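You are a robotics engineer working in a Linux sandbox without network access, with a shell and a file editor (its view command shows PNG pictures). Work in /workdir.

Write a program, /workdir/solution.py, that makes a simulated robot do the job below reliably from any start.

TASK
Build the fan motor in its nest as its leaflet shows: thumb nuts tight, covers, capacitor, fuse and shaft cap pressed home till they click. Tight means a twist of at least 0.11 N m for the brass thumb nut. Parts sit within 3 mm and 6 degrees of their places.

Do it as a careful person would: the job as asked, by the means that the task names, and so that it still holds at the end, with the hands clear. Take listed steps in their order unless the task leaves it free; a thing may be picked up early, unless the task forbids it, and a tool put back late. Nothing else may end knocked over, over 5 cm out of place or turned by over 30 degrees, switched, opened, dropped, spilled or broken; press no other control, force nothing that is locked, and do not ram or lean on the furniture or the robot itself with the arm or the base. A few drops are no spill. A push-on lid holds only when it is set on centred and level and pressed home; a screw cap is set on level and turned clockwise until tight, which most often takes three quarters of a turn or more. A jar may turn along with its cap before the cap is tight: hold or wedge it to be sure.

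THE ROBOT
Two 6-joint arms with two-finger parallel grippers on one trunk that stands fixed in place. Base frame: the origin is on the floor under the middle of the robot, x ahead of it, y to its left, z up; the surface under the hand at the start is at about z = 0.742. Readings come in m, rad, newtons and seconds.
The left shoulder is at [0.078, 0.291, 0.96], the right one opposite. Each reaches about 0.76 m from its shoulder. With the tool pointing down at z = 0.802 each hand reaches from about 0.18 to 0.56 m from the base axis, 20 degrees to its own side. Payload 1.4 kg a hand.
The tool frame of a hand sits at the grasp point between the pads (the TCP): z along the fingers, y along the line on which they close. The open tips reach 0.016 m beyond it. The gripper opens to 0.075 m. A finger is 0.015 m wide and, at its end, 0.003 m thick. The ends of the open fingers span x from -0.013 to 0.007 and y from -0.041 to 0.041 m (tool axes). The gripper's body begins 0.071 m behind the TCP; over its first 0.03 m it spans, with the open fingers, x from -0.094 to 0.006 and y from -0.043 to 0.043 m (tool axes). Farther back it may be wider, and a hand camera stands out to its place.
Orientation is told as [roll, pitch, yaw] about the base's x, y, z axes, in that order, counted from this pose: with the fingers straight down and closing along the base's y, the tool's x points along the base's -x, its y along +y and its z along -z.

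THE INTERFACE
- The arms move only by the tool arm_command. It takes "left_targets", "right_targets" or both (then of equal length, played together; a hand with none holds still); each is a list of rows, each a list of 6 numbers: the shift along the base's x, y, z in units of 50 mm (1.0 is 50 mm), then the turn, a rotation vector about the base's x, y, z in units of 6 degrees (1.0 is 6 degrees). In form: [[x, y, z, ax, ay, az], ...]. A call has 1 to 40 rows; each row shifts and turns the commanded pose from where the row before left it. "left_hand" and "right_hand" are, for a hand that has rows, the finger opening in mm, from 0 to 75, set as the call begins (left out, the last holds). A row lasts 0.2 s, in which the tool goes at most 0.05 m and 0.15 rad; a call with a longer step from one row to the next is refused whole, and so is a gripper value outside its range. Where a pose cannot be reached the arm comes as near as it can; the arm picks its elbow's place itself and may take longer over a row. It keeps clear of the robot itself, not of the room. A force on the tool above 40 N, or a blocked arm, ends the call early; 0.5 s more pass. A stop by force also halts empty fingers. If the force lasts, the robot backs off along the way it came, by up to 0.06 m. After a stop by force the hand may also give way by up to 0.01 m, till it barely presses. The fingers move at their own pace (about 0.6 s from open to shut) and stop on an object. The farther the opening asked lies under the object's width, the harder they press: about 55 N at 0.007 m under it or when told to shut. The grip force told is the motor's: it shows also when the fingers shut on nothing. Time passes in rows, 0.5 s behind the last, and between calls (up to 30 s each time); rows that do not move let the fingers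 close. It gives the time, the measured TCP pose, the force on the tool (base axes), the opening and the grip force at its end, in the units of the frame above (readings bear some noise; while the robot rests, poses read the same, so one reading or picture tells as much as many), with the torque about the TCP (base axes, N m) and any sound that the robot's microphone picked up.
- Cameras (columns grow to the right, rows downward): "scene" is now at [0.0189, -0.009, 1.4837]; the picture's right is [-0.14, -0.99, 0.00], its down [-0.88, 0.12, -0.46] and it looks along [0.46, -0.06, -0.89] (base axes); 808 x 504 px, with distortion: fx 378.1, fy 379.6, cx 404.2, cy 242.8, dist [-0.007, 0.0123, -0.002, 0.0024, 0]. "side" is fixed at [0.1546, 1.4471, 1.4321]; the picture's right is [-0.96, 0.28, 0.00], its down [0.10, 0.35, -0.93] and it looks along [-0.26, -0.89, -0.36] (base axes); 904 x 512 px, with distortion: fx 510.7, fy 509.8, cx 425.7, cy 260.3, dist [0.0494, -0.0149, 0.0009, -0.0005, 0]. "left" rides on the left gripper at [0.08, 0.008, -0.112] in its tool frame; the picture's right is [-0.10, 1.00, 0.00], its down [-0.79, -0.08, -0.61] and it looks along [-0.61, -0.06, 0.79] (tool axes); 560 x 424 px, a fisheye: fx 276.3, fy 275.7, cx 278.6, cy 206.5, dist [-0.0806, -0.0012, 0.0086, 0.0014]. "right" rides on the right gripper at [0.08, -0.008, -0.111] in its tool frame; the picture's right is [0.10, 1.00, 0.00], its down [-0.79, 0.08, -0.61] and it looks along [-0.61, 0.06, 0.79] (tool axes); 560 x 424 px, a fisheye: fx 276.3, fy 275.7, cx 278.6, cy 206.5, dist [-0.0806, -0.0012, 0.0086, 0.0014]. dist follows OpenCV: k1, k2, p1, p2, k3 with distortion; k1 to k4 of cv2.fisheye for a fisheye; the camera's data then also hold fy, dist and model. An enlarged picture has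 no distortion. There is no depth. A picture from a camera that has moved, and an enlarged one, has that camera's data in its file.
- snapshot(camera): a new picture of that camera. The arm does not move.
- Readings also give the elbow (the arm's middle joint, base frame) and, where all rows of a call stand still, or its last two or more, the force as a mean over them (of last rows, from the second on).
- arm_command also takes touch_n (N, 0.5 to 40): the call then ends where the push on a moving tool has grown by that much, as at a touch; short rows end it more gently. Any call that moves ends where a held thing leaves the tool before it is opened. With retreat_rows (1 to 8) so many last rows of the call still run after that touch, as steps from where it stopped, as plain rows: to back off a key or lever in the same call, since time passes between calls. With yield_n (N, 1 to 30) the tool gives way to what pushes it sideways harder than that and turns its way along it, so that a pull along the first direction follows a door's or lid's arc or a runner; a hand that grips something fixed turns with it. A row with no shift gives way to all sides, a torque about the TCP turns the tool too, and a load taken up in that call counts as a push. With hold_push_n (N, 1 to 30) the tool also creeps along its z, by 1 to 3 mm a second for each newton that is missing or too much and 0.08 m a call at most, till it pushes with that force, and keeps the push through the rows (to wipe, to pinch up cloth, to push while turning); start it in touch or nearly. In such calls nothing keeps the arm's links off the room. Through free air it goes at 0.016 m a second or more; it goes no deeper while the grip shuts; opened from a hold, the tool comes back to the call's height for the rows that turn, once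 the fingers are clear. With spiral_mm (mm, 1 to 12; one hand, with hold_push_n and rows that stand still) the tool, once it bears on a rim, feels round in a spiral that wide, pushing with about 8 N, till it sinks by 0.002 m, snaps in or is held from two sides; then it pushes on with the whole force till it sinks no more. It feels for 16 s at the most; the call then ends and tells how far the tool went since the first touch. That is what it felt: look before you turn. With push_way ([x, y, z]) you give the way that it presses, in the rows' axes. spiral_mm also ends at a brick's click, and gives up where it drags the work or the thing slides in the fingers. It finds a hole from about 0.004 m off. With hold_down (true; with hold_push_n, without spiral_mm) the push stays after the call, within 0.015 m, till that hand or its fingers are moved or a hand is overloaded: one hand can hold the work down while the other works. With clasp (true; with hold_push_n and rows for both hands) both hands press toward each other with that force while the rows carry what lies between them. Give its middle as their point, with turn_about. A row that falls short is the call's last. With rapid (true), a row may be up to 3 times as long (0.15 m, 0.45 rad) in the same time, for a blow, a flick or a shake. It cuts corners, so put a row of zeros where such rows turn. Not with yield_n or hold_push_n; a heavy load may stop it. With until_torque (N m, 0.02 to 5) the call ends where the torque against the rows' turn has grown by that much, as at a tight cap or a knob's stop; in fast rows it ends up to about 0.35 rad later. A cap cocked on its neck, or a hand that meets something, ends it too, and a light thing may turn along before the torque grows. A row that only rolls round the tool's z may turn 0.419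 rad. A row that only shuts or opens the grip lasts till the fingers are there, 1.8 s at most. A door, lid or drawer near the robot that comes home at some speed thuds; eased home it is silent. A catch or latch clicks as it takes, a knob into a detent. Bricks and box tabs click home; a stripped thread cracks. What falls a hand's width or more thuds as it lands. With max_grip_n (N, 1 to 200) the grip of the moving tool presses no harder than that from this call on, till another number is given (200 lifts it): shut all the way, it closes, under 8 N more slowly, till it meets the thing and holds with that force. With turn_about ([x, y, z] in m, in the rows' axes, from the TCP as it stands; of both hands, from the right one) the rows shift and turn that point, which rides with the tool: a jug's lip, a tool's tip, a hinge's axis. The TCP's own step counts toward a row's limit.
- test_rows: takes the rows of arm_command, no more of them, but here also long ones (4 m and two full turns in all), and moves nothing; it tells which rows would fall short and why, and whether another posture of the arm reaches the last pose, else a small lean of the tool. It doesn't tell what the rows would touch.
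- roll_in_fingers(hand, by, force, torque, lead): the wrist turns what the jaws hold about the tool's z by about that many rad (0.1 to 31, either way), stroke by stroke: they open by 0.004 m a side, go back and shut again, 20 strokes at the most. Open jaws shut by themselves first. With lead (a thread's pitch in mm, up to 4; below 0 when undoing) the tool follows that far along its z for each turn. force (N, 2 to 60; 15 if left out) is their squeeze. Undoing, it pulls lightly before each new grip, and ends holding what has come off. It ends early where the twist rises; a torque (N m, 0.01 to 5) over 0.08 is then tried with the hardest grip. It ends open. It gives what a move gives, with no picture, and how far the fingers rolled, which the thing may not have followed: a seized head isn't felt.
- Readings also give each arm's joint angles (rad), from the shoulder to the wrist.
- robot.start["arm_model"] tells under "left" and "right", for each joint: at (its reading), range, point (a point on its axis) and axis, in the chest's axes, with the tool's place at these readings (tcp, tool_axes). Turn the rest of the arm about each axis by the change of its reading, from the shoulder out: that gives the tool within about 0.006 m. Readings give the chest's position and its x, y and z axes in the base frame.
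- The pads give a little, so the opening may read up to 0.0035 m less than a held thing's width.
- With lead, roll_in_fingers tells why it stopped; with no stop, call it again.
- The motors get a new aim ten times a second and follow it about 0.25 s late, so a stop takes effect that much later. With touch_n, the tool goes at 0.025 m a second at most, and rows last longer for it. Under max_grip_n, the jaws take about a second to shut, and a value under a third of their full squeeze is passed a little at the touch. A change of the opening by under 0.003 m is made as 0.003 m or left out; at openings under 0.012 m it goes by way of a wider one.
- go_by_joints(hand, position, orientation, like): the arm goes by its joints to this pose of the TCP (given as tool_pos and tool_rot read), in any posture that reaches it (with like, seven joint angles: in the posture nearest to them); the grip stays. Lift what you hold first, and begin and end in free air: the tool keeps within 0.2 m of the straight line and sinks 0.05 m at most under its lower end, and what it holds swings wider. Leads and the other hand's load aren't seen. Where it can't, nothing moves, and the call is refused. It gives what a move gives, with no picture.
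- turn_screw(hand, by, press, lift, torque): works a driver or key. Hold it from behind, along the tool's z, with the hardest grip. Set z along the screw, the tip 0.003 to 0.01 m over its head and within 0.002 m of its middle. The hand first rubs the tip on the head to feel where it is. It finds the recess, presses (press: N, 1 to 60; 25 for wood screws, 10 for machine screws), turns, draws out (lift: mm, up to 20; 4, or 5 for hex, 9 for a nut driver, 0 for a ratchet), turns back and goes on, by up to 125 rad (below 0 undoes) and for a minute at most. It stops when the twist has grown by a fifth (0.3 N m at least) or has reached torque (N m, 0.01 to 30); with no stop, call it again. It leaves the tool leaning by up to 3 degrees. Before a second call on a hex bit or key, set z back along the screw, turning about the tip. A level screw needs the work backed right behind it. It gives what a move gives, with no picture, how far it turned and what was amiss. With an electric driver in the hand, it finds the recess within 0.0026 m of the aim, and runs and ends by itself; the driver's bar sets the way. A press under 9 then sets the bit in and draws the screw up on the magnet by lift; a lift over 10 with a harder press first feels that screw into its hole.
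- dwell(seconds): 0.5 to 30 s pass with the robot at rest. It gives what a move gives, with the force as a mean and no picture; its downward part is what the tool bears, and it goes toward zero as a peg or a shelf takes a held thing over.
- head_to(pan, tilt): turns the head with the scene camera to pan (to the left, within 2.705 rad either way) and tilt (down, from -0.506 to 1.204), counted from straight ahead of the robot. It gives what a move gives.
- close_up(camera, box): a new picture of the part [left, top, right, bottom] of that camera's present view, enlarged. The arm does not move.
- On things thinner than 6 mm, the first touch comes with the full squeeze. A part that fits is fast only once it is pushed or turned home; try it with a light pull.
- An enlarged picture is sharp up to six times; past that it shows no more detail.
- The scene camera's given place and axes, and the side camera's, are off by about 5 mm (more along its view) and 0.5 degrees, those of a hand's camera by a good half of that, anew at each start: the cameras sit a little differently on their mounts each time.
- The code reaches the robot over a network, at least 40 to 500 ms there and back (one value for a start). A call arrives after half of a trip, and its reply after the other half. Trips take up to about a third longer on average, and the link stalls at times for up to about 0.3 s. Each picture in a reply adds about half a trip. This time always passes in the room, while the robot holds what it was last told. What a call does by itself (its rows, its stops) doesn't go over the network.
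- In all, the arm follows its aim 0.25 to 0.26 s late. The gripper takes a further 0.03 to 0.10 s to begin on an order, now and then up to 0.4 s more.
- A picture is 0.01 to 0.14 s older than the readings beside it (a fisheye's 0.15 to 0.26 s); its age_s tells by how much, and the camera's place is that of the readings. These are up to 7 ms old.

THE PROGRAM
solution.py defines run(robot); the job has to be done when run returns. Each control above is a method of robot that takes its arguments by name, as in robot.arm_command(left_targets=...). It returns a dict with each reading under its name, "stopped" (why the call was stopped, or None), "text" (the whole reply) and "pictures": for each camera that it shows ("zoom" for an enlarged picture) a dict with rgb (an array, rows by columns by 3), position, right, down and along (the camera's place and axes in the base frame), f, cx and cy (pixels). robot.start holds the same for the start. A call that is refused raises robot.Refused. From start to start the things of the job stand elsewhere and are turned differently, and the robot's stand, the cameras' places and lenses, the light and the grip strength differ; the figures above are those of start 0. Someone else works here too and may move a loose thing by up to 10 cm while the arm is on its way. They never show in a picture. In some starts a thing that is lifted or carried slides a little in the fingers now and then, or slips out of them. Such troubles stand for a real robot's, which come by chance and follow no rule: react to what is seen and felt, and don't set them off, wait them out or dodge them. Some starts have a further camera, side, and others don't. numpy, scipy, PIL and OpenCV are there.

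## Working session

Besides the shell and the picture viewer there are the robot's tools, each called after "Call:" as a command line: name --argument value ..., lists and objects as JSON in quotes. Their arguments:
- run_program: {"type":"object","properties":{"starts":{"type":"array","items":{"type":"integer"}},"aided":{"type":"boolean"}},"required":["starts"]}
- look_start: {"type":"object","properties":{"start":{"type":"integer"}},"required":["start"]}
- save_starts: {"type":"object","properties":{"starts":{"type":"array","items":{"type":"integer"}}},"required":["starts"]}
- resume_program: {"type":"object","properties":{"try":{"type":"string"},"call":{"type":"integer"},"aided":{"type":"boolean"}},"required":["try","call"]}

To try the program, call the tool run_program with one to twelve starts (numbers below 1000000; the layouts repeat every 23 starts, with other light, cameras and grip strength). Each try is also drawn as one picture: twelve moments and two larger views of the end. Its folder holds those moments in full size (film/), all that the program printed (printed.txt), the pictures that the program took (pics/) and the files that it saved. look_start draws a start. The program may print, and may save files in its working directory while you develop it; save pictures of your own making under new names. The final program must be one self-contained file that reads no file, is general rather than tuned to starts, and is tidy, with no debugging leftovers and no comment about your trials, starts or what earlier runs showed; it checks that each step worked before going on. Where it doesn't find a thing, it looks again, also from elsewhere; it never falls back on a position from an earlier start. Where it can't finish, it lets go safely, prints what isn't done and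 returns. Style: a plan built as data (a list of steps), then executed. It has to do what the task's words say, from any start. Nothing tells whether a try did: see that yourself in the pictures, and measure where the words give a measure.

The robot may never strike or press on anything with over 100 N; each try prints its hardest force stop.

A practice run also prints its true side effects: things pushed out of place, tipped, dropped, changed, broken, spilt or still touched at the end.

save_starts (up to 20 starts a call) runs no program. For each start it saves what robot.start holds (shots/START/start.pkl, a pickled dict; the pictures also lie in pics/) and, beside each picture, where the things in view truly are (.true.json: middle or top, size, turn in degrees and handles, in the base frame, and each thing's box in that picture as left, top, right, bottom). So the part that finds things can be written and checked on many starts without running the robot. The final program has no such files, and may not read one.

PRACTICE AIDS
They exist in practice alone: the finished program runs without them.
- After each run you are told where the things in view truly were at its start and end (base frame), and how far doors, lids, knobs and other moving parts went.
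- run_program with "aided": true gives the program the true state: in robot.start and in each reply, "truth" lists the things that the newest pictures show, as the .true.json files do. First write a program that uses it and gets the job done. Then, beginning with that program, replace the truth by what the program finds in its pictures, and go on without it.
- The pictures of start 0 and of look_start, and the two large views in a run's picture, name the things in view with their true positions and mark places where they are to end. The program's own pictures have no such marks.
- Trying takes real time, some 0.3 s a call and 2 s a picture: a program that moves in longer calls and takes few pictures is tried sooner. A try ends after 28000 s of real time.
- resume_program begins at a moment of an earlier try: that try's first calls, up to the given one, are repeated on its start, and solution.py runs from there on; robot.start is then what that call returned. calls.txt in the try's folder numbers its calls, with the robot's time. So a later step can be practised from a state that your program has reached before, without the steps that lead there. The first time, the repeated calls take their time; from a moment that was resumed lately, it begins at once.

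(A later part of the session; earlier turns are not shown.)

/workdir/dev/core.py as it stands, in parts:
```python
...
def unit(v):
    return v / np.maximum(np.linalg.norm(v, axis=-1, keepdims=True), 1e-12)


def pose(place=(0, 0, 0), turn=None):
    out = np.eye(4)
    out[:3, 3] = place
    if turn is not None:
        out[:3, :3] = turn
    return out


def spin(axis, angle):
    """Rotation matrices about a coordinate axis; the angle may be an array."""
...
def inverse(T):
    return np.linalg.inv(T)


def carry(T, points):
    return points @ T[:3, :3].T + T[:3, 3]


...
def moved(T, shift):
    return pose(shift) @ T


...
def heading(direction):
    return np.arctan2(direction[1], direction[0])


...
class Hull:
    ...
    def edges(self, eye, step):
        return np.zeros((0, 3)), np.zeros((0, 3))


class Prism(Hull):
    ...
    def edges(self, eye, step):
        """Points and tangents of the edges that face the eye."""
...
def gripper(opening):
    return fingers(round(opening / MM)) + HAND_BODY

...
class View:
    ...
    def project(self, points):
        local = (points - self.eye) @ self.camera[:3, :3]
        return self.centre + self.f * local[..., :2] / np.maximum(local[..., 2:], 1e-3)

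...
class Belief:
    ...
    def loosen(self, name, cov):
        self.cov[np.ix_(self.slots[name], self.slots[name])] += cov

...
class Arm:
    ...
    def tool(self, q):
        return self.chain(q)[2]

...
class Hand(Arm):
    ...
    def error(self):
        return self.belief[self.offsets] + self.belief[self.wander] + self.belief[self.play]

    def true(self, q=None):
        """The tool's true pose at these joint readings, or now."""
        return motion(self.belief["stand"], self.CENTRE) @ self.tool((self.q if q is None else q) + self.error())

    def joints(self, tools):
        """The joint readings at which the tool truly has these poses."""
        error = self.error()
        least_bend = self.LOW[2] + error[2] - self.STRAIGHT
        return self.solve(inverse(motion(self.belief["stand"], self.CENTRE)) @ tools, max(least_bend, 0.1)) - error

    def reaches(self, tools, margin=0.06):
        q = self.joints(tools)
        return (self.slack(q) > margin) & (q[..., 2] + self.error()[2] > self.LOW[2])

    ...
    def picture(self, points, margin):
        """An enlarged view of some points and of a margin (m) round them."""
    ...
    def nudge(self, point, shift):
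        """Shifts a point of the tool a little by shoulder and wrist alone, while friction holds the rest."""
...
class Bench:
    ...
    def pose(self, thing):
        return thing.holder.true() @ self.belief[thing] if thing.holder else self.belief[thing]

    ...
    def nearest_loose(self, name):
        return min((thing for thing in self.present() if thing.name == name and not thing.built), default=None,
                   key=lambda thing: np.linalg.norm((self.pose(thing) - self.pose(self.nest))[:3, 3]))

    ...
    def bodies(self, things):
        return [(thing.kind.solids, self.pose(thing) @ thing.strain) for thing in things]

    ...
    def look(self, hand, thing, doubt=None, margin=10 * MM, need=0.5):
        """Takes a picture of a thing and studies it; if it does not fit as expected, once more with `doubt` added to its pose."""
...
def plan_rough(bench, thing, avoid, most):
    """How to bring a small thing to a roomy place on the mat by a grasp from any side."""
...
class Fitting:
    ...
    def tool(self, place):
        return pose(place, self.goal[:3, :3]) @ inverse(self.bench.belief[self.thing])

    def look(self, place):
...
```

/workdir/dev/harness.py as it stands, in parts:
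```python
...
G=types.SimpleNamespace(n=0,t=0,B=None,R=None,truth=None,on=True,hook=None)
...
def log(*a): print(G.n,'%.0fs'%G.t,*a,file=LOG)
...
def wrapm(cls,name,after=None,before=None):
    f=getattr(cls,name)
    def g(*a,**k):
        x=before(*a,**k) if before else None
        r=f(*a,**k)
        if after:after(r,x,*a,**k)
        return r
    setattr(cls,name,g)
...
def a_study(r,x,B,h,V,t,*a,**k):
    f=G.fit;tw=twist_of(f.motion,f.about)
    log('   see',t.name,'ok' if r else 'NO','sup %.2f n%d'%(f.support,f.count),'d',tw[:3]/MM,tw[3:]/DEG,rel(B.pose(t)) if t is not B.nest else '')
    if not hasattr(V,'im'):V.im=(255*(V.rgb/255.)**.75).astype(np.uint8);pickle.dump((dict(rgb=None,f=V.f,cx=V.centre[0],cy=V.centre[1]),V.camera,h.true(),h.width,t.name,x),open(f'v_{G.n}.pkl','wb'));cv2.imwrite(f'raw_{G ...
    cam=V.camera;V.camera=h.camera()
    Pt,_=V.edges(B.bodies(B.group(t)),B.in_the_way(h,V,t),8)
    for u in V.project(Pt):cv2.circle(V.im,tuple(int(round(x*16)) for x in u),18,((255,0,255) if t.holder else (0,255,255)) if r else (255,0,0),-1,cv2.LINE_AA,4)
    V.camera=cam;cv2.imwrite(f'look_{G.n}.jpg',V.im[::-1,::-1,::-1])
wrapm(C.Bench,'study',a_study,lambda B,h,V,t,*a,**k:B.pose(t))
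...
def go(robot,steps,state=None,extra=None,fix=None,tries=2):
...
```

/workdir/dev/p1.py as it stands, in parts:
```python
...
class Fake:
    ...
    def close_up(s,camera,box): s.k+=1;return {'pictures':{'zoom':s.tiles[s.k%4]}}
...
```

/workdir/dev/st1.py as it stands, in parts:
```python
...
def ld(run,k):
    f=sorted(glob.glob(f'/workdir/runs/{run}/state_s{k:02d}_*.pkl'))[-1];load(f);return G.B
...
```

View /workdir/pics/a.png

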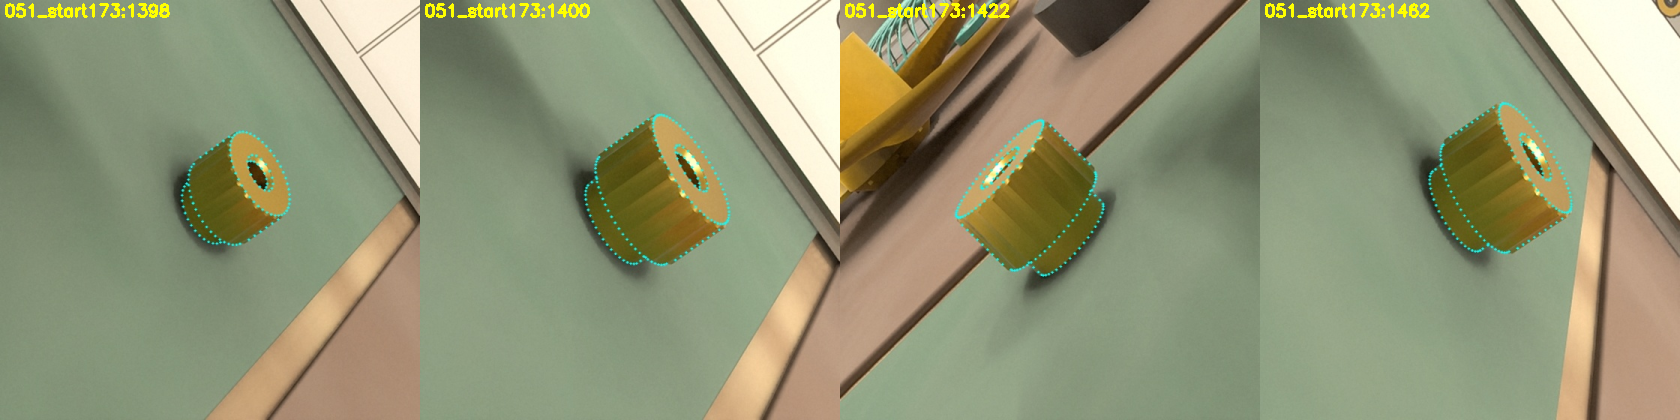

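View /workdir/runs/051_start173/survey_1411.jpg

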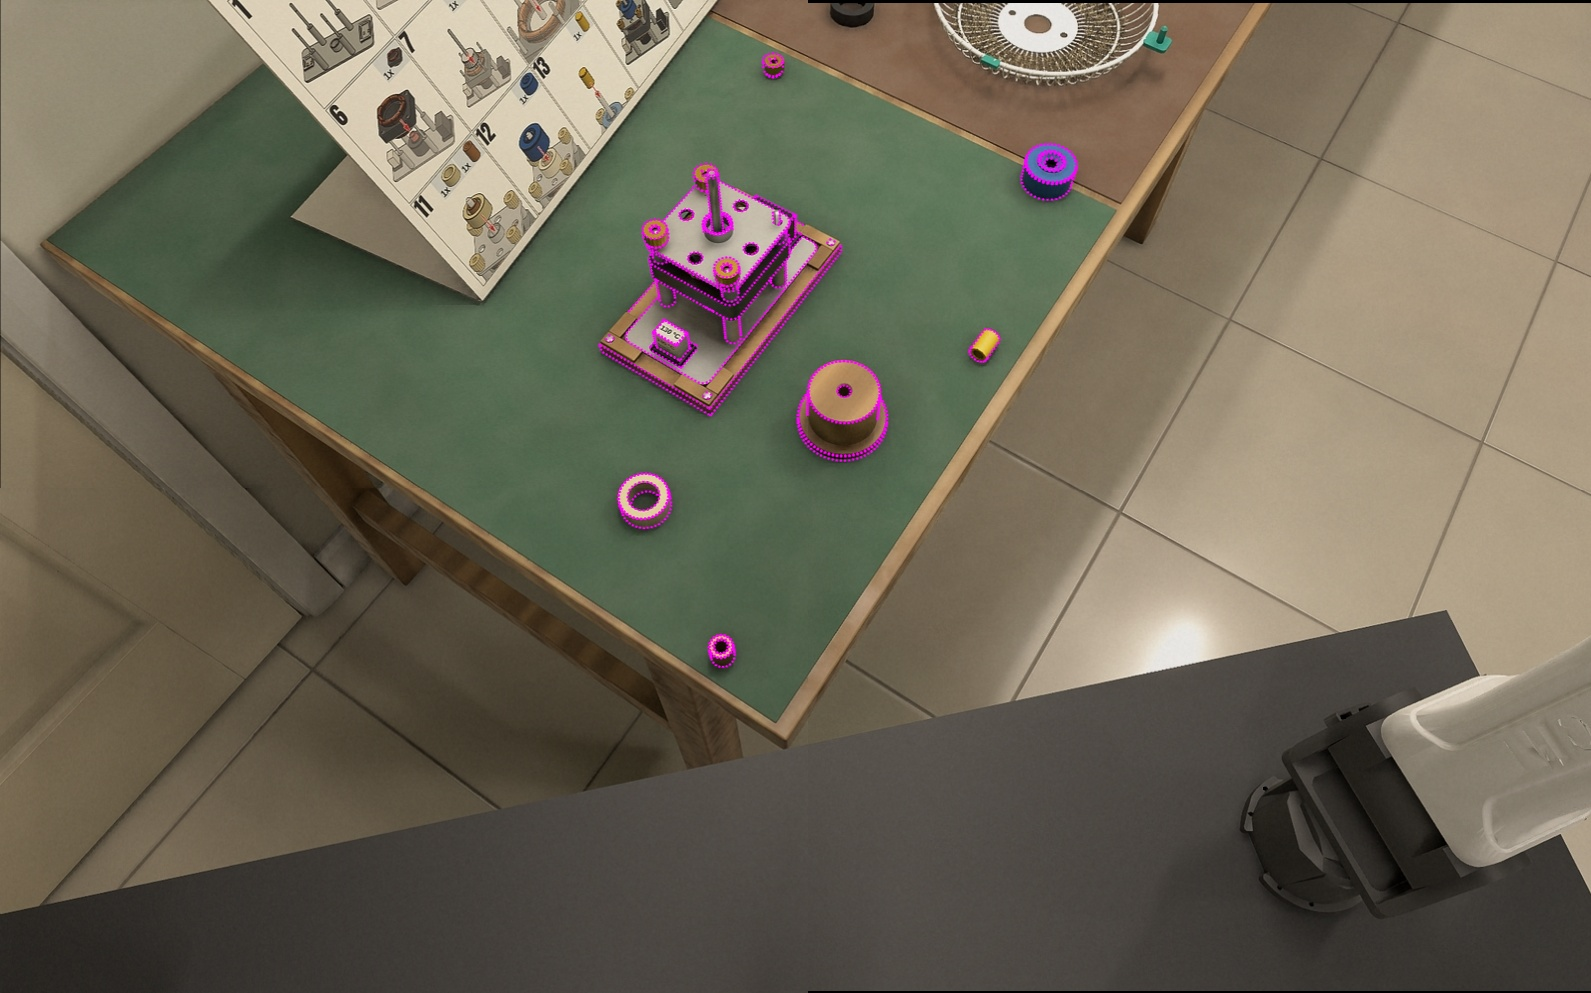

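```bash
cd /workdir; cd dev; cat st1.py; cat > r1.py <<'E'
from st1 import *
B=ld('051_start173',27)
t=B.nearest_loose('nut');T=B.pose(t);h=B.hands[1]
print(TABLE_Z,T[:3,3],np.linalg.norm((T[:3,3]-h.base)[:2]),h.error()*1e3)
kind=t.kind;yaw0=heading(T[:3,3]-h.base)
hand=np.vstack([s.corners for s in gripper(0.026)])
for roll in (0,8,16,25,35,46,58):
  for up in (0,3,6):
    best=None
    for lean in range(40,72):
      for dy in range(-40,41,4):
        turn=spin(2,yaw0+dy*DEG)@spin(1,-lean*DEG)@DOWN@spin(2,roll*DEG)
        mid=carry(T,kind.bulk.middle);w=.018
        rise=TABLE_Z+(2.5+up)*MM-((FINGERTIPS-PAD)@turn[2]).min()+abs(turn[2,1])*(w/2+5*MM)-mid[2]
        slope=unit(UP-turn[:,1]*turn[2,1]);tool=pose(mid+slope*rise/slope[2]-turn@PAD,turn)
        low=carry(tool,hand)[:,2].min()-TABLE_Z
        if low<0:continue
        for short in np.arange(-6,30,1.):
            if h.reaches(moved(tool,-spin(2,yaw0)[:,0]*short*MM),0.0):break
        if best is None or short<best[0]:best=short,lean,dy,round(low*1e3,1),np.round((carry(tool,PAD)-mid)*1e3,1)
    print(roll,up,best)
E
python r1.py
```

```text
# geometry of the nut strokes at a state: python st1.py RUN STEP
import sys,glob,os,types
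os.chdir('/tmp');sys.path.insert(0,'/workdir/dev')
from harness import *
import harness
G.R=None
def ld(run,k):
    f=sorted(glob.glob(f'/workdir/runs/{run}/state_s{k:02d}_*.pkl'))[-1];load(f);return G.B
if __name__=='__main__':
  for run,k in(('038_start123',24),('038_start132',22),('038_start127',22),('038_start127',20)):
    B=ld(run,k);nut=B.last_built('nut');N=B.pose(B.nest);seat=carry(N,np.array(PLAN[k].seat)*MM)
    h,start,sweep=widest_stroke(B,nut,seat)
    print(run,'nest',N[:3,3]*1e3,'yaw %.0f'%(heading(N[:3,0])/DEG),'seat',seat*1e3,h.side,'sweep %.0f'%(sweep/DEG),'start',start[:3,3]*1e3)
    ob={t.name+str(i):B.cloud(t) for i,t in enumerate(B.placed) if t is not nut}
    for a in np.linspace(0,sweep,6):
        T=motion(np.r_[0,0,0,-UP*a],seat)@start;out=[]
        for w in(.017,.026):
            g={n:clearance(gripper(w),T,c[(np.linalg.norm((c[:,:3]-seat)[:,:2],axis=1)>4*MM)],.02) for n,c in ob.items()};g=sorted(g.items(),key=lambda x:x[1])[:2];out.append(' '.join('%s %.1f'%(n,v*1e3) for n,v in g))
        print('  %3.0f'%(a/DEG),T[:3,3]*1e3,np.round(h.joints(T),2).tolist(),' | '.join(out))
0.742 [ 0.8 -0.2  0.7] 0.7433409600845106 [ 38.4 -11.1  20.3 -54.5 -24.6  10. ]
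0 0 (np.float64(29.0), 40, -40, np.float64(2.5), array([0. , 0. , 3.9]))
0 3 (np.float64(29.0), 40, -40, np.float64(5.5), array([0. , 0. , 6.9]))
0 6 (np.float64(29.0), 40, -40, np.float64(8.5), array([0. , 0. , 9.9]))
8 0 (np.float64(29.0), 40, -40, np.float64(2.3), array([-0.3, -0.4,  5.1]))
8 3 (np.float64(29.0), 40, -40, np.float64(5.3), array([-0.4, -0.6,  8.1]))
8 6 (np.float64(29.0), 40, -40, np.float64(8.3), array([-0.6, -0.8, 11.1]))
16 0 (np.float64(29.0), 40, -40, np.float64(2.1), array([-0.7, -0.8,  6.2]))
16 3 (np.float64(29.0), 40, -40, np.float64(5.1), array([-1.1, -1.3,  9.2]))
16 6 (np.float64(29.0), 40, -40, np.float64(8.1), array([-1.4, -1.7, 12.2]))
25 0 (np.float64(29.0), 40, -40, np.float64(2.0), array([-1.5, -1.4,  7.3]))
25 3 (np.float64(26.0), 58, -12, np.float64(2.5), array([-1.1, -4.3, 11.5]))
25 6 (np.float64(23.0), 59, -12, np.float64(2.6), array([-1.4, -5.5, 14.5]))
35 0 (np.float64(18.0), 60, -16, np.float64(0.2), array([-2.3, -5.1,  9.8]))
35 3 (np.float64(14.0), 61, -12, np.float64(0.4), array([-2.4, -7. , 12.8]))
35 6 (np.float64(11.0), 62, -16, np.float64(0.6), array([-3.6, -8.6, 15.9]))
46 0 (np.float64(5.0), 63, -16, np.float64(1.2), array([-4.5, -7.9, 10.9]))
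46 3 (np.float64(1.0), 64, -16, np.float64(2.0), array([ -5.7, -10.3,  13.9]))
46 6 (np.float64(-3.0), 65, -16, np.float64(2.3), array([ -6.8, -12.8,  16.9]))
58 0 (np.float64(-6.0), 65, -20, np.float64(1.0), array([ -9.3, -10.1,  11.4]))
58 3 (np.float64(-6.0), 63, -20, np.float64(4.0), array([-11.6, -11.8,  14.4]))
58 6 (np.float64(-6.0), 62, -24, np.float64(7.0), array([-14.9, -12.8,  17.3]))
```

```bash
cd /workdir; python - <<'E'
import numpy as np
np.set_printoptions(precision=0,suppress=True,linewidth=220)
for r in np.loadtxt('runs/051_start173/nudge.txt')[3:]:
    print('q',r[:6],'aim-q',r[6:12],'->',r[12:18],'dq',r[18:24],'want',r[30:33],'got',r[33:36],r[36])
E
ls runs/051_start173/film; grep -n "^14[0-9][0-9] " runs/051_start173/calls.txt | sed -n 3,7p
```

```text
q [  203.  1557. -1084.    68.   214. -1125.] aim-q [ -5.  28. -26.  16.   7.  -9.] -> [ -5.  39. -26.  -4.   7.  -9.] dq [ -0.  25. -43.   6.   1.  -2.] want [-2. -1. -8.] got [3. 1. 0.] 2.1
q [  202.  1582. -1127.    73.   215. -1127.] aim-q [ -5.  14.  16. -10.   6.  -7.] -> [-5. 22. 16. 47.  6. -7.] dq [-0.  1.  1. -4.  2. -1.] want [-5. -1. -8.] got [ 0.  0. -1.] 2.8
q [  202.  1583. -1125.    69.   217. -1128.] aim-q [-4. 21. 15. 51.  3. -6.] -> [-4. 23. 15. 82.  3. -6.] dq [-1. -3.  0. 14.  5. -7.] want [-5. -1. -8.] got [-1. -0. -0.] 2.0
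q [ 214. 1431. -808.  -94. -354. 1199.] aim-q [  4.  20. -32.  27.  -7.   6.] -> [  4.  24. -32.  -7. -17.   6.] dq [ -1.   8. -13.  -5.  -8.   1.] want [ 0. -2. -1.] got [ 2. -1.  1.] 1.3
q [ 213. 1439. -821.  -99. -362. 1200.] aim-q [  4.  15. -19.  -2.  -9.   5.] -> [  4.  15. -19.  30.   6.   5.] dq [  1.   8. -19.  24.   4.   3.] want [-2. -0. -3.] got [-0.  1. -2.] 0.7
q [ 214. 1447. -840.  -75. -358. 1203.] aim-q [3. 8. 0. 6. 2. 2.] -> [  3. -16.   0.  32. -15.   2.] dq [-0. -3. -2. 25. -6. -2.] want [-1. -2. -1.] got [-2. -2. -2.] -1.1
q [  225.  1558. -1056.    24.  -363.  1205.] aim-q [ 2. 17. -3.  6.  6.  5.] -> [  2.  26.  -3.  29. -20.   5.] dq [  2.   1.   3.  -3. -12.   6.] want [-3. -3. -8.] got [-0. -1. -1.] 2.0
q [  226.  1559. -1053.    21.  -375.  1211.] aim-q [ 1. 25. -6. 32. -8. -0.] -> [  1.  33.  -6.  40. -16.  -0.] dq [ 1. -0.  3. -2. -5. -2.] want [-2. -2. -7.] got [-0. -0. -0.] 3.7
q [  156.  1438.  -838.   -55.   444. -1247.] aim-q [-5. 10. -7. 13.  7. -7.] -> [ -5.  13.  -7.  19. -11.  -7.] dq [ -1.   6. -10.  17.  -7.  -3.] want [-1. -1. -3.] got [-0. -2. -3.] 0.7
q [  146.  1566. -1083.    63.   452. -1252.] aim-q [-5. 14.  5. -1.  7. -7.] -> [ -5.  24.   5.  13. -11.  -7.] dq [ -2.   0.   8. -14.   1.  -4.] want [-2. -1. -8.] got [ 0. -1. -1.] 4.3
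q [  144.  1567. -1075.    49.   453. -1256.] aim-q [ -3.  24.  -4.  27. -12.  -3.] -> [-3. 32. -4. 32.  8. -3.] dq [-1.  5. -7.  1.  9. -1.] want [-2.  0. -7.] got [0. 1. 0.] 3.9
q [ 276. 1499. -964.  -35.  -35. -998.] aim-q [ -3.  22. -27.  16.   2.  -1.] -> [ -3.  27. -27.  -4.  -6.  -1.] dq [-2.  3. -6. -8. -2.  2.] want [-1. -0. -4.] got [ 2. -1.  2.] 1.4
q [ 274. 1502. -970.  -43.  -37. -996.] aim-q [ -1.  24. -21.   4.  -5.  -3.] -> [ -1.  28. -21.  35.  15.  -3.] dq [ 1.  4. -4. 14.  7. -1.] want [-3.  1. -6.] got [-2.  1. -4.] 0.4
q [  260.  1570. -1080.    13.   -20. -1003.] aim-q [ -5.  40. -50.  21.   3.  -4.] -> [ -5.  60. -50. -40. -12.  -4.] dq [ -1.  25. -18. -45.  -3.  -1.] want [ 2. -1. -6.] got [ 4. -0.  0.] 3.5
00_2775s.png
01_2775s.png
02_2923s.png
03_2923s.png
04_3079s.png
05_3079s.png
06_3242s.png
07_3242s.png
08_3416s.png
09_3416s.png
10_3440s.png
11_3440s.png
1402:1402 3283.8 s arm_command
1403:1403 3285.0 s arm_command
1404:1404 3286.1 s arm_command
1405:1405 3287.2 s arm_command
1406:1406 3290.2 s arm_command
```

```bash
cd /workdir; cat > solution.py <<'E'
import cv2,numpy as np
def run(robot):
    sv=lambda n,p:cv2.imwrite(n+'.png',p['rgb'][...,::-1])
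    print(robot.start['right_tool_pos'],robot.start['right_tool_rot'])
    sv('hand',robot.close_up(camera='right',box=[190,130,400,340])['pictures']['zoom'])
    for cam in('scene','side'):
        try:
            if cam=='scene':robot.head_to(pan=-0.2,tilt=0.8)
            p=robot.snapshot(camera=cam)['pictures'][cam]
        except robot.Refused as e:print(e);continue
        d=np.array([.74,-.16,.78])-p['position'];u=np.array([d@p['right'],d@p['down']])/(d@p['along'])*p['f']+[p['cx'],p['cy']]
        sv(cam,robot.close_up(camera=cam,box=np.r_[u-55,u+55].tolist())['pictures']['zoom'])
E
```

```text
(no output)
```

Call:
resume_program --try "051_start173" --call 1467

```text
start 173: the program ran to its end; ended at 3423 s after 6 calls; force stops 0; side effects: mo block is still touched; picture: runs/052_start173/film.png
truly, at the start (base frame, m): stator middle [0.446, 0.083, 0.763], turned 127.0 degrees; rotor middle [0.76, -0.158, 0.809], turned 172.0 degrees; front motor shield middle [0.636, -0.243, 0.756], turned -61.0 degrees; bronze bush middle [0.259, -0.015, 0.752], turned 141.0 degrees; felt ring middle [0.411, -0.194, 0.75], turned 9.0 degrees; red spacer middle [0.52, -0.308, 0.748], turned 19.0 degrees; bronze bush middle [0.59, 0.044, 0.752], turned -90.0 degrees; felt ring middle [0.38, 0.02, 0.75], turned 107.0 degrees; red spacer middle [0.48, -0.229, 0.748], turned -151.0 degrees; brass thumb nut middle [0.551, 0.076, 0.749], turned 86.0 degrees; brass thumb nut middle [0.787, -0.155, 0.749], turned -166.0 degrees; brass thumb nut middle [0.632, -0.007, 0.749], turned -35.0 degrees; brass thumb nut middle [0.528, -0.186, 0.749], turned -69.0 degrees; black bearing cover middle [0.473, -0.144, 0.754], turned -1.0 degrees; blue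 bearing cover middle [0.614, -0.357, 0.754], turned 28.0 degrees; black capacitor middle [0.383, -0.122, 0.751], turned 19.0 degrees
truly, at the end (base frame, m): stator middle [0.546, -0.067, 0.801], turned 135.0 degrees; rotor middle [0.547, -0.066, 0.824], turned -157.0 degrees; front motor shield middle [0.546, -0.067, 0.824], turned -45.0 degrees; bronze bush middle [0.259, -0.015, 0.752], turned 141.0 degrees; felt ring middle [0.38, 0.02, 0.75], turned 107.0 degrees; brass thumb nut middle [0.502, -0.066, 0.836], turned 30.0 degrees; brass thumb nut middle [0.8, -0.16, 0.751], turned -110.0 degrees; brass thumb nut middle [0.591, -0.066, 0.836], turned -23.0 degrees; brass thumb nut middle [0.547, -0.022, 0.836], turned -115.0 degrees; black bearing cover middle [0.547, -0.066, 0.768], turned -28.0 degrees; blue bearing cover middle [0.614, -0.357, 0.754], turned 28.0 degrees; black capacitor middle [0.593, -0.113, 0.77], turned -45.0 degrees; white thermal fuse middle [0.5, -0.02, 0.767], turned 134.0 degrees; yellow shaft cap middle [0.459, -0.257, 0.75], turned -46.0 degrees; drilled block middle [0.714, -0.105, 0.764], turned 127.0 degrees; black guard nut middle [0.849, -0.241, 0.749], turned 135.0 degrees
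truly, parts that move: door turns from 0 (shut) to 100 (open) degrees: 0 at the start, 0 to 0 on the way, 0 at the end
[0.7859, -0.1551, 0.7843] [-1.098, -0.496, 1.55]
```

```bash
cd /workdir/dev; cat > r2.py <<'E'
from st1 import *
B=ld('051_start173',27)
t=B.nearest_loose('nut');T=B.pose(t);h=B.hands[1]
R=np.loadtxt('/workdir/runs/051_start173/nudge.txt')[3:]
def show(tool,w=.026):
    P=np.vstack([s.corners for s in gripper(w)]);z=(carry(tool,P)[:,2]-TABLE_Z)*1e3;k=np.argsort(z)[:4]
    print(' pitch %.0f roll %.0f'%(np.arccos(-tool[2,2])/DEG,np.arcsin(tool[2,1])/DEG),tool[:3,3]*1e3,[(np.round(P[i]*1e3).astype(int).tolist(),round(z[i],1)) for i in k],'nut in tool',carry(inverse(tool)@T,t.kind.middle)*1e3)
for i in (2,7,10,13):show(h.true(R[i,:6]/1e3+R[i,18:24]/1e3))
t.missed=()
for _ in range(4):
    p=plan_rough(B,t,(),np.inf);tool=B.pose(t)@p.grasp;print('plan',p.cost,h.joints(tool).round(2).tolist(),p.opening);show(tool);t.missed+=(tool,)
E
python r2.py; cat ../src/55_bench.py
```

```text
 pitch 63 roll -49 [ 772.1 -151.2  774.3] [([7, 16, 16], np.float64(9.8)), ([7, 13, 16], np.float64(12.1)), ([7, 20, 0], np.float64(13.9)), ([-6, 16, 16], np.float64(15.3))] nut in tool [14.2 10.5 25.2]
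 pitch 65 roll 50 [ 771.2 -153.1  773.1] [([7, -16, 16], np.float64(8.9)), ([7, -13, 16], np.float64(11.2)), ([7, -20, 0], np.float64(12.4)), ([-6, -16, 16], np.float64(14.6))] nut in tool [ 13.1 -10.4  25.3]
 pitch 65 roll -51 [ 771.4 -155.2  773.4] [([7, 16, 16], np.float64(9.1)), ([7, 13, 16], np.float64(11.5)), ([7, 20, 0], np.float64(12.7)), ([-6, 16, 16], np.float64(14.8))] nut in tool [14.  10.2 25.3]
 pitch 66 roll -51 [ 771.1 -146.5  774. ] [([7, 16, 16], np.float64(9.9)), ([7, 13, 16], np.float64(12.3)), ([7, 20, 0], np.float64(13.0)), ([89, 20, -105], np.float64(15.7))] nut in tool [16.  10.4 24.9]
plan 16.50933107722243 [0.2, 1.55, -1.04, 0.04, 0.21, -1.13] 0.02636588685805929
 pitch 62 roll -48 [ 766.7 -151.1  766.7] [([7, 16, 16], np.float64(2.2)), ([7, 13, 16], np.float64(4.4)), ([7, 20, 0], np.float64(6.5)), ([-6, 16, 16], np.float64(7.8))] nut in tool [11.2  1.4 26.2]
plan 16.814752982590058 [0.22, 1.54, -0.99, 0.0, -0.36, 1.2] 0.02609484722286492
 pitch 64 roll 49 [ 766.9 -156.   766.3] [([7, -16, 16], np.float64(2.0)), ([7, -13, 16], np.float64(4.2)), ([7, -20, 0], np.float64(5.7)), ([-6, -16, 16], np.float64(7.7))] nut in tool [11.9 -1.4 25.9]
plan 16.992342188262423 [0.15, 1.55, -1.02, 0.03, 0.45, -1.25] 0.026139514815688318
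 pitch 64 roll -50 [ 766.7 -155.2  766.3] [([7, 16, 16], np.float64(1.9)), ([7, 13, 16], np.float64(4.2)), ([7, 20, 0], np.float64(5.7)), ([-6, 16, 16], np.float64(7.6))] nut in tool [11.9  1.4 25.9]
plan 17.850405364237794 [0.26, 1.61, -1.13, 0.03, -0.03, -1.0] 0.02609484722286492
 pitch 64 roll -50 [ 766.9 -146.1  766.2] [([7, 16, 16], np.float64(1.9)), ([7, 13, 16], np.float64(4.2)), ([7, 20, 0], np.float64(5.7)), ([-6, 16, 16], np.float64(7.6))] nut in tool [11.9  1.4 25.9]


# ---------------------------------------------------------------- the bench: where things are

@dataclass(eq=False)
class Thing:
    name: str
    kind: Kind
    holder: object = None
    lost: bool = True
    built: bool = False
    clicked: bool = False
    hidden: bool = False        # whether only a hand's camera has found it
    sure: float = 0.0           # how sure it is which end is its top
    strain: object = None       # how the fingers squash it
    fitting: object = None      # how it was set in
    home: object = None         # where it was first taken from
    missed: tuple = ()          # tool poses at which it could not be gripped


class Bench:
    """The nest, the things round it and the hands. The nest, as first seen, fixes the frame."""

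    ON_TABLE = spread((3, 3, 0.3), (0.4, 0.4, 3))
    LEANING = spread(3, 4)
    IN_HAND = spread((1.5, 0.4, 1.5), (1, 3, 1))
    SWINGS = np.radians([0, 6, -6, 12, -12, 20, -20, 30, -30, 42, -42, 55, -55, 70, -70, 90, -90])

    def __init__(self, robot, names):
        self.robot, self.belief = robot, Belief()
        self.belief.set("stand", np.zeros(6), spread((7, 7, 1), (0.1, 0.1, 0.8)))
        self.hands = [Hand(robot, side, self.belief) for side in ("left", "right")]
        self.nest, self.stand = Thing("nest", NEST, built=True), Thing("stand", KINDS["stand"])
        self.things = [self.nest, *(Thing(name, KINDS[name]) for name in names), self.stand]
        self.placed = [self.nest]
        self.frame = robot.start["pictures"]["scene"]["rgb"].shape[1::-1]
        self.leaflet = self.clutter = self.free = self.unseen = self.view = None
        self.doubts, self.shunned = [], []

    def pose(self, thing):
        return thing.holder.true() @ self.belief[thing] if thing.holder else self.belief[thing]

    def put(self, thing, T, cov, holder=None):
        self.belief.set(thing, T, cov)
        thing.holder, thing.lost, thing.strain = holder, False, np.eye(4)

    def present(self, but=()):
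        return [thing for thing in self.things if not thing.lost and thing not in but]

    def loose(self, but=()):
        return [thing for thing in self.present([*but, self.stand]) if not thing.built]

    def nearest_loose(self, name):
        return min((thing for thing in self.present() if thing.name == name and not thing.built), default=None,
                   key=lambda thing: np.linalg.norm((self.pose(thing) - self.pose(self.nest))[:3, 3]))

    def reach(self, places):
        """How far places are, over the table, from the nearer arm's base."""
        return np.min([np.linalg.norm((places - hand.base)[..., :2], axis=-1) for hand in self.hands], 0)

    def last_built(self, name):
        return [thing for thing in self.placed if thing.built and thing.name == name][-1]

    def perched(self, thing):
        """Whether a thing is known to sit on the work, where the head camera does not look for it."""
        return not thing.lost and carry(self.pose(thing), thing.kind.corners)[:, 2].min() > TABLE_Z + 8 * MM

    def bodies(self, things):
        return [(thing.kind.solids, self.pose(thing) @ thing.strain) for thing in things]

    # ------------------------------------------------------------ looking from the head

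    def overview(self):
        """The table as the head camera sees it, stitched from four enlarged pictures."""
        boxes = [np.array([u, v, u + 1 / 3, v + 1 / 3]) * (self.frame * 2) for u in (0.17, 0.497) for v in (0.2, 0.525)]
        picture, whites = stitch([self.robot.close_up(camera="scene", box=box.tolist())["pictures"]["zoom"] for box in boxes])
        return Survey(View(picture, camera_of(picture)), whites)

    def survey(self):
        """Finds the nest if it is not known yet, and every loose thing anew."""
        survey = self.overview()
        if self.nest.lost:
            found = survey.find([NEST], [], survey.seen)
            if not found:
                raise Trouble("the nest is not in sight")
            T = found[0].pose
            self.put(self.nest, NEST.resting(T[:3, 3], heading(T[:3, 0]), STANDING), spread(0.01, 0.001))
            self.leaflet = survey.leaflet(found[0].pose)
        for thing in self.present():
            thing.lost = not (thing.built or thing.holder or thing.hidden or self.perched(thing) or survey.allows(
                thing.kind, self.pose(thing), [*self.bodies(self.present([thing])), *self.fixed()]))
        for thorough in (False, True):
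            self.search(survey, thorough, doubts=self.doubts)
        self.chart(survey)

    def fixed(self):
        return [([LEAFLET], self.leaflet), ([SHELF], np.eye(4))]

    def search(self, survey, thorough, in_front=(), doubts=()):
        """Looks for the lost things on the table round the nest; gives those that were found."""
        area, found = np.linalg.norm(survey.cells - self.pose(self.nest)[:3, 3], axis=-1) < 0.45, []
        area &= survey.blur(survey.table, 0.02) > 0.05
        lost = [thing for thing in self.things if thing.lost]
        others = [*self.bodies(self.present()), *self.fixed(), *in_front]
        known = [Sighting(thing.kind, self.pose(thing), 1) for thing in self.present() if not thing.holder]
        for one in survey.find([thing.kind for thing in lost], others, area, known, doubts, thorough):
            found.append(next(thing for thing in lost if thing.lost and thing.kind is one.kind))
            self.put(found[-1], one.pose, self.ON_TABLE)
            found[-1].sure = 0.3
        return found

    def chart(self, survey):
        """Notes the free mat, and as clutter whatever else stands on it."""
        view, table = survey.view, survey.table
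        known = cv2.dilate(survey.flatten(view.silhouette(self.bodies(self.present()))), np.ones((11, 11))) > 0
        hidden = cv2.dilate(survey.flatten(view.silhouette(self.fixed())), np.ones((11, 11))) > 0
        plain = np.maximum(survey.mat, survey.likeness(survey.flat, WOOD))
        clutter = (survey.blur(plain, 2 * MM) < 0.25) & table & survey.seen & ~known & ~hidden
        clutter &= np.linalg.norm(survey.cells - self.pose(self.nest)[:3, 3], axis=-1) < 0.55
        cells = survey.cells[::3, ::3][clutter[::3, ::3]]
        heights = np.clip(survey.blur(clutter, 12 * MM)[::3, ::3][clutter[::3, ::3]] * 0.1, 0.015, 0.055)
        self.clutter = np.vstack([cells + np.outer(heights * share, UP) for share in (0.5, 1)])
        room = cv2.distanceTransform(np.uint8(table & ~clutter & ~hidden & survey.seen), cv2.DIST_L2, 5) * survey.CELL
        self.unseen = survey.cells[::5, ::5][((known | hidden) & table | clutter)[::5, ::5]]
        even = cv2.erode(np.uint8(survey.bare | known), np.ones((15, 15))) > 0
        self.free = np.c_[survey.cells[::5, ::5][even[::5, ::5]], room[::5, ::5][even[::5, ::5]]]

    # ------------------------------------------------------------ looking from a hand

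    def group(self, thing):
        """The thing; the nest comes with the square parts that are built onto it."""
        return [one for one in self.present() if one.built and one.kind.turns] if thing is self.nest else [thing]

    def in_the_way(self, hand, view, thing):
        """The bodies that could hide a part of the thing."""
        def cone(one):
            ray = carry(self.pose(one), one.kind.middle) - view.eye
            return ray, np.arcsin(min(1, one.kind.radius / np.linalg.norm(ray)))

        ray, width = cone(thing)
        near = [one for one in self.present(self.group(thing)) if angle_between(cone(one)[0], ray) < cone(one)[1] + width]
        return self.bodies(near) + [(gripper(hand.width)[:3], hand.true())]

    def match(self, hand, view, thing):
        """Fits a thing to a hand's picture; also gives how its pose there hangs on the belief, and its spread."""
        view.camera, T = hand.camera(), self.pose(thing)
        about = carry(T, thing.kind.middle)
        rates = self.belief.rates([*hand.errors, thing], lambda: twist_of(
            view.camera @ inverse(hand.camera()) @ self.pose(thing) @ inverse(T), about))
        prior = rates @ self.belief.cov @ rates.T + spread(0.1, 0.1)
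        reach = 3 * np.sqrt(np.linalg.eigvalsh(prior[:3, :3])[-1])
        search = reach if reach * view.f / np.linalg.norm(about - view.eye) > 14 else 0
        return view.fit(self.bodies(self.group(thing)), self.in_the_way(hand, view, thing), about, prior, search), rates, prior

    def study(self, hand, view, thing, need=0.5):
        """Lets the belief learn from a hand's picture of a thing; gives the share of its edges that are there, if enough are."""
        fit, rates, prior = self.match(hand, view, thing)
        if fit.support < need:
            return 0.0
        ray = np.r_[fit.about - view.eye, 0, 0, 0] * 0.08 * MM / thing.kind.bulk.half.max()
        blur = np.eye(6) + fit.gain @ (spread(0.08, 0.1) + np.outer(ray, ray))
        gain = np.linalg.solve(blur, fit.gain)
        mean = twist_of(fit.motion, fit.about)
        mean = prior @ np.linalg.solve(np.eye(6) + gain @ prior, np.linalg.solve(blur, (np.linalg.inv(prior) + fit.gain) @ mean))
        self.belief.absorb(rates, prior, mean, gain)
        view.camera = hand.camera()
        return fit.support

    def look(self, hand, thing, doubt=None, margin=10 * MM, need=0.5):
        """Takes a picture of a thing and studies it; if it does not fit as expected, once more with `doubt` added to its pose."""
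        view = self.view = hand.picture(carry(self.pose(thing), thing.kind.corners), margin)
        seen = self.study(hand, view, thing)
        if not seen and doubt is not None:
            self.belief.loosen(thing, doubt)
            seen = self.study(hand, view, thing, need)
        return seen

    def choose(self, hand, thing, poses, cov, need=0.5):
        """Takes a picture of a thing that may have any of some poses, and studies it from the one that fits best."""
        view = self.view = hand.picture(np.vstack([carry(T, thing.kind.corners) for T in poses]), 10 * MM)
        supports = []
        for T in poses:
            self.put(thing, T, cov)
            supports.append(self.match(hand, view, thing)[0].support)
        self.put(thing, poses[np.argmax(supports)], cov)
        return self.study(hand, view, thing, need)

    def best_fit(self, hand, thing, poses, cov, reach):
        """The best fit of a thing to the last picture from any of some poses: its merit, its support and its pose."""
        view, others, fits = self.view, self.in_the_way(hand, self.view, thing), []
        edges = max(len(view.edges(self.bodies([thing]), others)[0]), 100)
        for T in poses:
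            fit = view.fit([(thing.kind.solids, T @ thing.strain)], others, carry(T, thing.kind.middle), cov, reach)
            fits.append((fit.support * min(1, fit.count / edges) ** 0.5, fit.support, fit.motion @ T))
        return max(fits, key=lambda fit: fit[0])

    def leaning(self, hand, thing, angles):
        """The merit and the pose of a thing's best fit to the last picture, if it may lean any way by about one of some angles."""
        T = self.pose(thing)
        leans = [UP * 0, *(way * angle * DEG for angle in angles for way in spin(2, np.arange(6) * np.pi / 3)[:, 0])]
        poses = [motion(np.r_[0, 0, 0, lean], carry(T, thing.kind.middle)) @ T for lean in leans]
        return self.best_fit(hand, thing, poses, spread((5, 5, 3), 5), 14 * MM)[::2]

    def on_table(self, hand, thing):
        """The support and the pose of a thing's best fit to the last picture, if it may rest on the table in any attitude."""
        view, kind, T = self.view, thing.kind, self.pose(thing)
        taken = np.vstack([self.cloud(self.nest)[:, :3], *(carry(self.pose(one), one.kind.bulk.middle) for one in self.present([thing]))])
        fits = view.resting_fits(kind, view.project(carry(T, kind.bulk.middle)), self.in_the_way(hand, view, thing), kind.attitudes, 22 * MM)
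        return max((fit for fit in fits if np.linalg.norm(carry(fit[1], kind.bulk.middle) - taken, axis=1).min() > 10 * MM),
                   key=lambda fit: fit[0], default=(0, T))

    def recognise(self, hand, thing):
        """Looks at a loose thing; tells whether it rests as was believed, and puts the belief right if not."""
        kind, perched = thing.kind, self.perched(thing)
        seen = self.look(hand, thing, self.ON_TABLE * 4, 22 * MM, 0.45)
        T, rivals = self.pose(thing), []
        if seen < 0.75 and not perched:
            support, rival = self.on_table(hand, thing)
            if not seen or kind.attitude(rival) != kind.attitude(T):
                rivals.append((support - 0.08, rival, self.ON_TABLE))
        if seen < 0.6 and kind.radius < 0.035:
            merit, rival = self.leaning(hand, thing, (12, 26) if perched else (11,))
            sunk = TABLE_Z - carry(rival, kind.corners)[:, 2].min()
            rivals.append((merit - 0.14, moved(rival, UP * sunk * (not perched)), self.LEANING))
        merit, rival, cov = max(rivals, key=lambda one: one[0], default=(0, T, None))
        as_believed = merit <= max(seen, 0.5)
        if not as_believed:
            self.put(thing, rival, cov)
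            thing.sure = thing.sure if cov is self.LEANING else 0.0
        elif not seen:
            self.doubts.append((kind, carry(T, kind.bulk.middle)))
            thing.hidden, thing.lost = False, True
            raise Trouble(f"the {thing.name} is not where it was")
        return self.read_marks(hand, thing) and as_believed

    def read_marks(self, hand, thing):
        """Tells whether the last picture agrees on which end of a thing is its top, and turns it over in the belief if not."""
        if not thing.kind.marks:
            return True
        T = self.pose(thing)
        shown, lead = self.view.right_way_round(thing.kind, T, self.in_the_way(hand, self.view, thing), thing.sure)
        thing.sure = min(lead, 6)
        if shown is not T:
            self.belief.set(thing, self.belief[thing] @ inverse(T) @ shown, self.IN_HAND if thing.holder else self.ON_TABLE)
        return shown is T

    def check_hold(self, hand, thing, points=()):
        """Sees how a thing sits in the fingers, also if it has swung or slid between them; some points are to be in the picture too."""
        kind, seen = thing.kind, 0.0
        if hand.width > min(kind.jaws) * MM / 2:
            self.view = hand.picture(np.vstack([carry(self.pose(thing), kind.corners), *points]), 10 * MM)
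            seen = self.study(hand, self.view, thing, 0.38)
            if seen < 0.65:
                tool, T = hand.true(), self.pose(thing)
                axes = np.kron(np.eye(2), tool[:3, :3])
                poses = [motion(np.r_[0, 0, 0, tool[:3, 1] * swing], carry(tool, PAD)) @ T for swing in self.SWINGS[:None if seen < 0.5 else 11]]
                poses += [moved(T, -UP * slide) for slide in np.arange(0.012, kind.height / 2, 0.012)]
                merit, support, rival = self.best_fit(hand, thing, poses, axes @ spread((4, 0.7, 4), (1, 5, 1)) @ axes.T, 12 * MM)
                far = seen and angle_between(rival[:3, 2], T[:3, 2]) > 15 * DEG
                if support > 0.6 and merit > max(seen + 0.16, 0.72 if far else 0.5):
                    self.belief.set(thing, inverse(tool) @ rival, self.IN_HAND * 4)
                    seen = self.study(hand, self.view, thing, 0.38)
        if not seen:
            raise Trouble(f"the {thing.name} is not in the fingers")

    def orient(self, hand):
        """Finds where the hand truly is, by the nest."""
        if not self.look(hand, self.nest):
            self.belief.loosen(hand.wander, np.diag((2 * hand.WANDER) ** 2))
            if not self.look(hand, self.nest):
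                raise Trouble("the hand's camera does not find the nest")

    def aim_camera(self, hand):
        """Finds how the camera sits on the hand, by the open fingers."""
        T = hand.true()
        view = hand.picture(carry(T, np.vstack([wire.corners for wire in OPEN_FINGERS])), 10 * MM)
        rates = self.belief.rates([hand.mount], lambda: twist_of(view.camera @ inverse(hand.camera()), T[:3, 3]))
        prior = rates @ self.belief.cov @ rates.T + spread(0.1, 0.05)
        fit = view.fit([(OPEN_FINGERS, T)], [], T[:3, 3], prior, 10 * MM)
        if fit.support > 0.7:
            self.belief.absorb(rates, prior, twist_of(fit.motion, T[:3, 3]), fit.gain)
        return fit.support > 0.7

    # ------------------------------------------------------------ room

    def cloud(self, thing):
        """Points on a thing, each with the distance that a hand must keep from it."""
        points = carry(self.pose(thing), thing.kind.skin)
        topples = thing.kind is KINDS["rotor"] and self.pose(thing)[2, 2] > 0.7
        return np.c_[points, np.full(len(points), 0 if thing.built else 14 * MM if topples else 2 * MM)]

    def obstacles(self, but=()):
        """Such points on everything that a hand must keep off."""
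        room = (carry(self.leaflet, LEAFLET_FACE), 6 * MM), (SHELF_EDGE, 10 * MM), (self.clutter, 3 * MM)
        return np.vstack([*(self.cloud(thing) for thing in self.present(but) if not thing.holder),
                          *(np.c_[points, np.full(len(points), keep)] for points, keep in room)])


def clearance(solids, T, obstacles, enough=0.03):
    """How far some solids at a pose are from the table and the obstacles, up to `enough`."""
    gap = enough
    for solid in solids:
        corners = carry(T, solid.corners)
        low, high = corners.min(0) - enough - 0.015, corners.max(0) + enough + 0.015
        near = obstacles[obstacles[:, 2] > low[2]]
        near = near[(near[:, 0] > low[0]) & (near[:, 0] < high[0]) & (near[:, 1] > low[1]) & (near[:, 1] < high[1])]
        gaps = solid.distance((near[:, :3] - T[:3, 3]) @ T[:3, :3]) - near[:, 3]
        gap = min(gap, corners[:, 2].min() - TABLE_Z, gaps.min(initial=enough))
    return gap
```

```bash
cd /workdir; cat > solution.py <<'E'
import sys;sys.path.insert(0,'/workdir/dev')
from harness import *
def after(tool,x,B,t,plan):
    h=plan.hand
    if t.name!='nut':return
    V=h.picture(carry(h.true(),np.array([[0,0,.016]])),.03);im=(255*(V.rgb/255.)**.75).astype(np.uint8)
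    for u in V.project(V.edges(B.bodies([t])+[(gripper(h.width)[:2],h.true())],(),8)[0]):cv2.circle(im,tuple(int(round(x*16)) for x in u),18,(255,0,255),-1,cv2.LINE_AA,4)
    cv2.imwrite(f'look_{G.n}.jpg',im[::-1,::-1,::-1])
    B.belief.loosen(h.wander,np.diag((2*h.WANDER)**2));B.look(h,t);log('MISS',(h.true()-tool)[:3,3]*1e3,(h.q*1e3).round(),((h.aim-h.q)*1e3).round())
wrapm(C,'descend',after)
def run(robot):
    go(robot,[26],('047_start173',1231),tries=2)
E
```

```text
(no output)
```

Call:
resume_program --try "047_start173" --call 1231

```text
start 173: the program ran to its end; ended at 2951 s after 78 calls; force stops 0; side effects: mo block was pushed out of place; picture: runs/053_start173/film.png
truly, at the start (base frame, m): stator middle [0.446, 0.083, 0.763], turned 127.0 degrees; rotor middle [0.76, -0.158, 0.809], turned 172.0 degrees; front motor shield middle [0.636, -0.243, 0.756], turned -61.0 degrees; bronze bush middle [0.259, -0.015, 0.752], turned 141.0 degrees; felt ring middle [0.411, -0.194, 0.75], turned 9.0 degrees; red spacer middle [0.52, -0.308, 0.748], turned 19.0 degrees; bronze bush middle [0.59, 0.044, 0.752], turned -90.0 degrees; felt ring middle [0.38, 0.02, 0.75], turned 107.0 degrees; red spacer middle [0.48, -0.229, 0.748], turned -151.0 degrees; brass thumb nut middle [0.551, 0.076, 0.749], turned 86.0 degrees; brass thumb nut middle [0.787, -0.155, 0.749], turned -166.0 degrees; brass thumb nut middle [0.632, -0.007, 0.749], turned -35.0 degrees; brass thumb nut middle [0.528, -0.186, 0.749], turned -69.0 degrees; black bearing cover middle [0.473, -0.144, 0.754], turned -1.0 degrees; blue bearing cover middle [0.614, -0.357, 0.754], turned 28.0 degrees; black capacitor middle [0.383, -0.122, 0.751], turned 19.0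 degrees
truly, at the end (base frame, m): stator middle [0.546, -0.067, 0.801], turned 135.0 degrees; rotor middle [0.546, -0.067, 0.824], turned -157.0 degrees; front motor shield middle [0.546, -0.067, 0.824], turned -45.0 degrees; bronze bush middle [0.259, -0.015, 0.752], turned 141.0 degrees; felt ring middle [0.38, 0.02, 0.75], turned 107.0 degrees; brass thumb nut middle [0.502, -0.066, 0.84], turned 71.0 degrees; brass thumb nut middle [0.791, -0.156, 0.749], turned -169.0 degrees; brass thumb nut middle [0.591, -0.066, 0.836], turned -23.0 degrees; brass thumb nut middle [0.547, -0.022, 0.836], turned -116.0 degrees; black bearing cover middle [0.547, -0.066, 0.768], turned -28.0 degrees; blue bearing cover middle [0.614, -0.357, 0.754], turned 28.0 degrees; black capacitor middle [0.593, -0.113, 0.77], turned -44.0 degrees; white thermal fuse middle [0.5, -0.02, 0.767], turned 135.0 degrees; yellow shaft cap middle [0.459, -0.257, 0.75], turned -46.0 degrees; door middle [0.404, 0.829, 0.999], turned to 0.0 degrees (shut 0.0, open 100.0)
truly, parts that move: door turns from 0 (shut) to 100 (open) degrees: 0 at the start, 0 to 0 on the way, 0 at the end
GAVE UP at 26 set the nut in call 1309
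done 1309 calls
```

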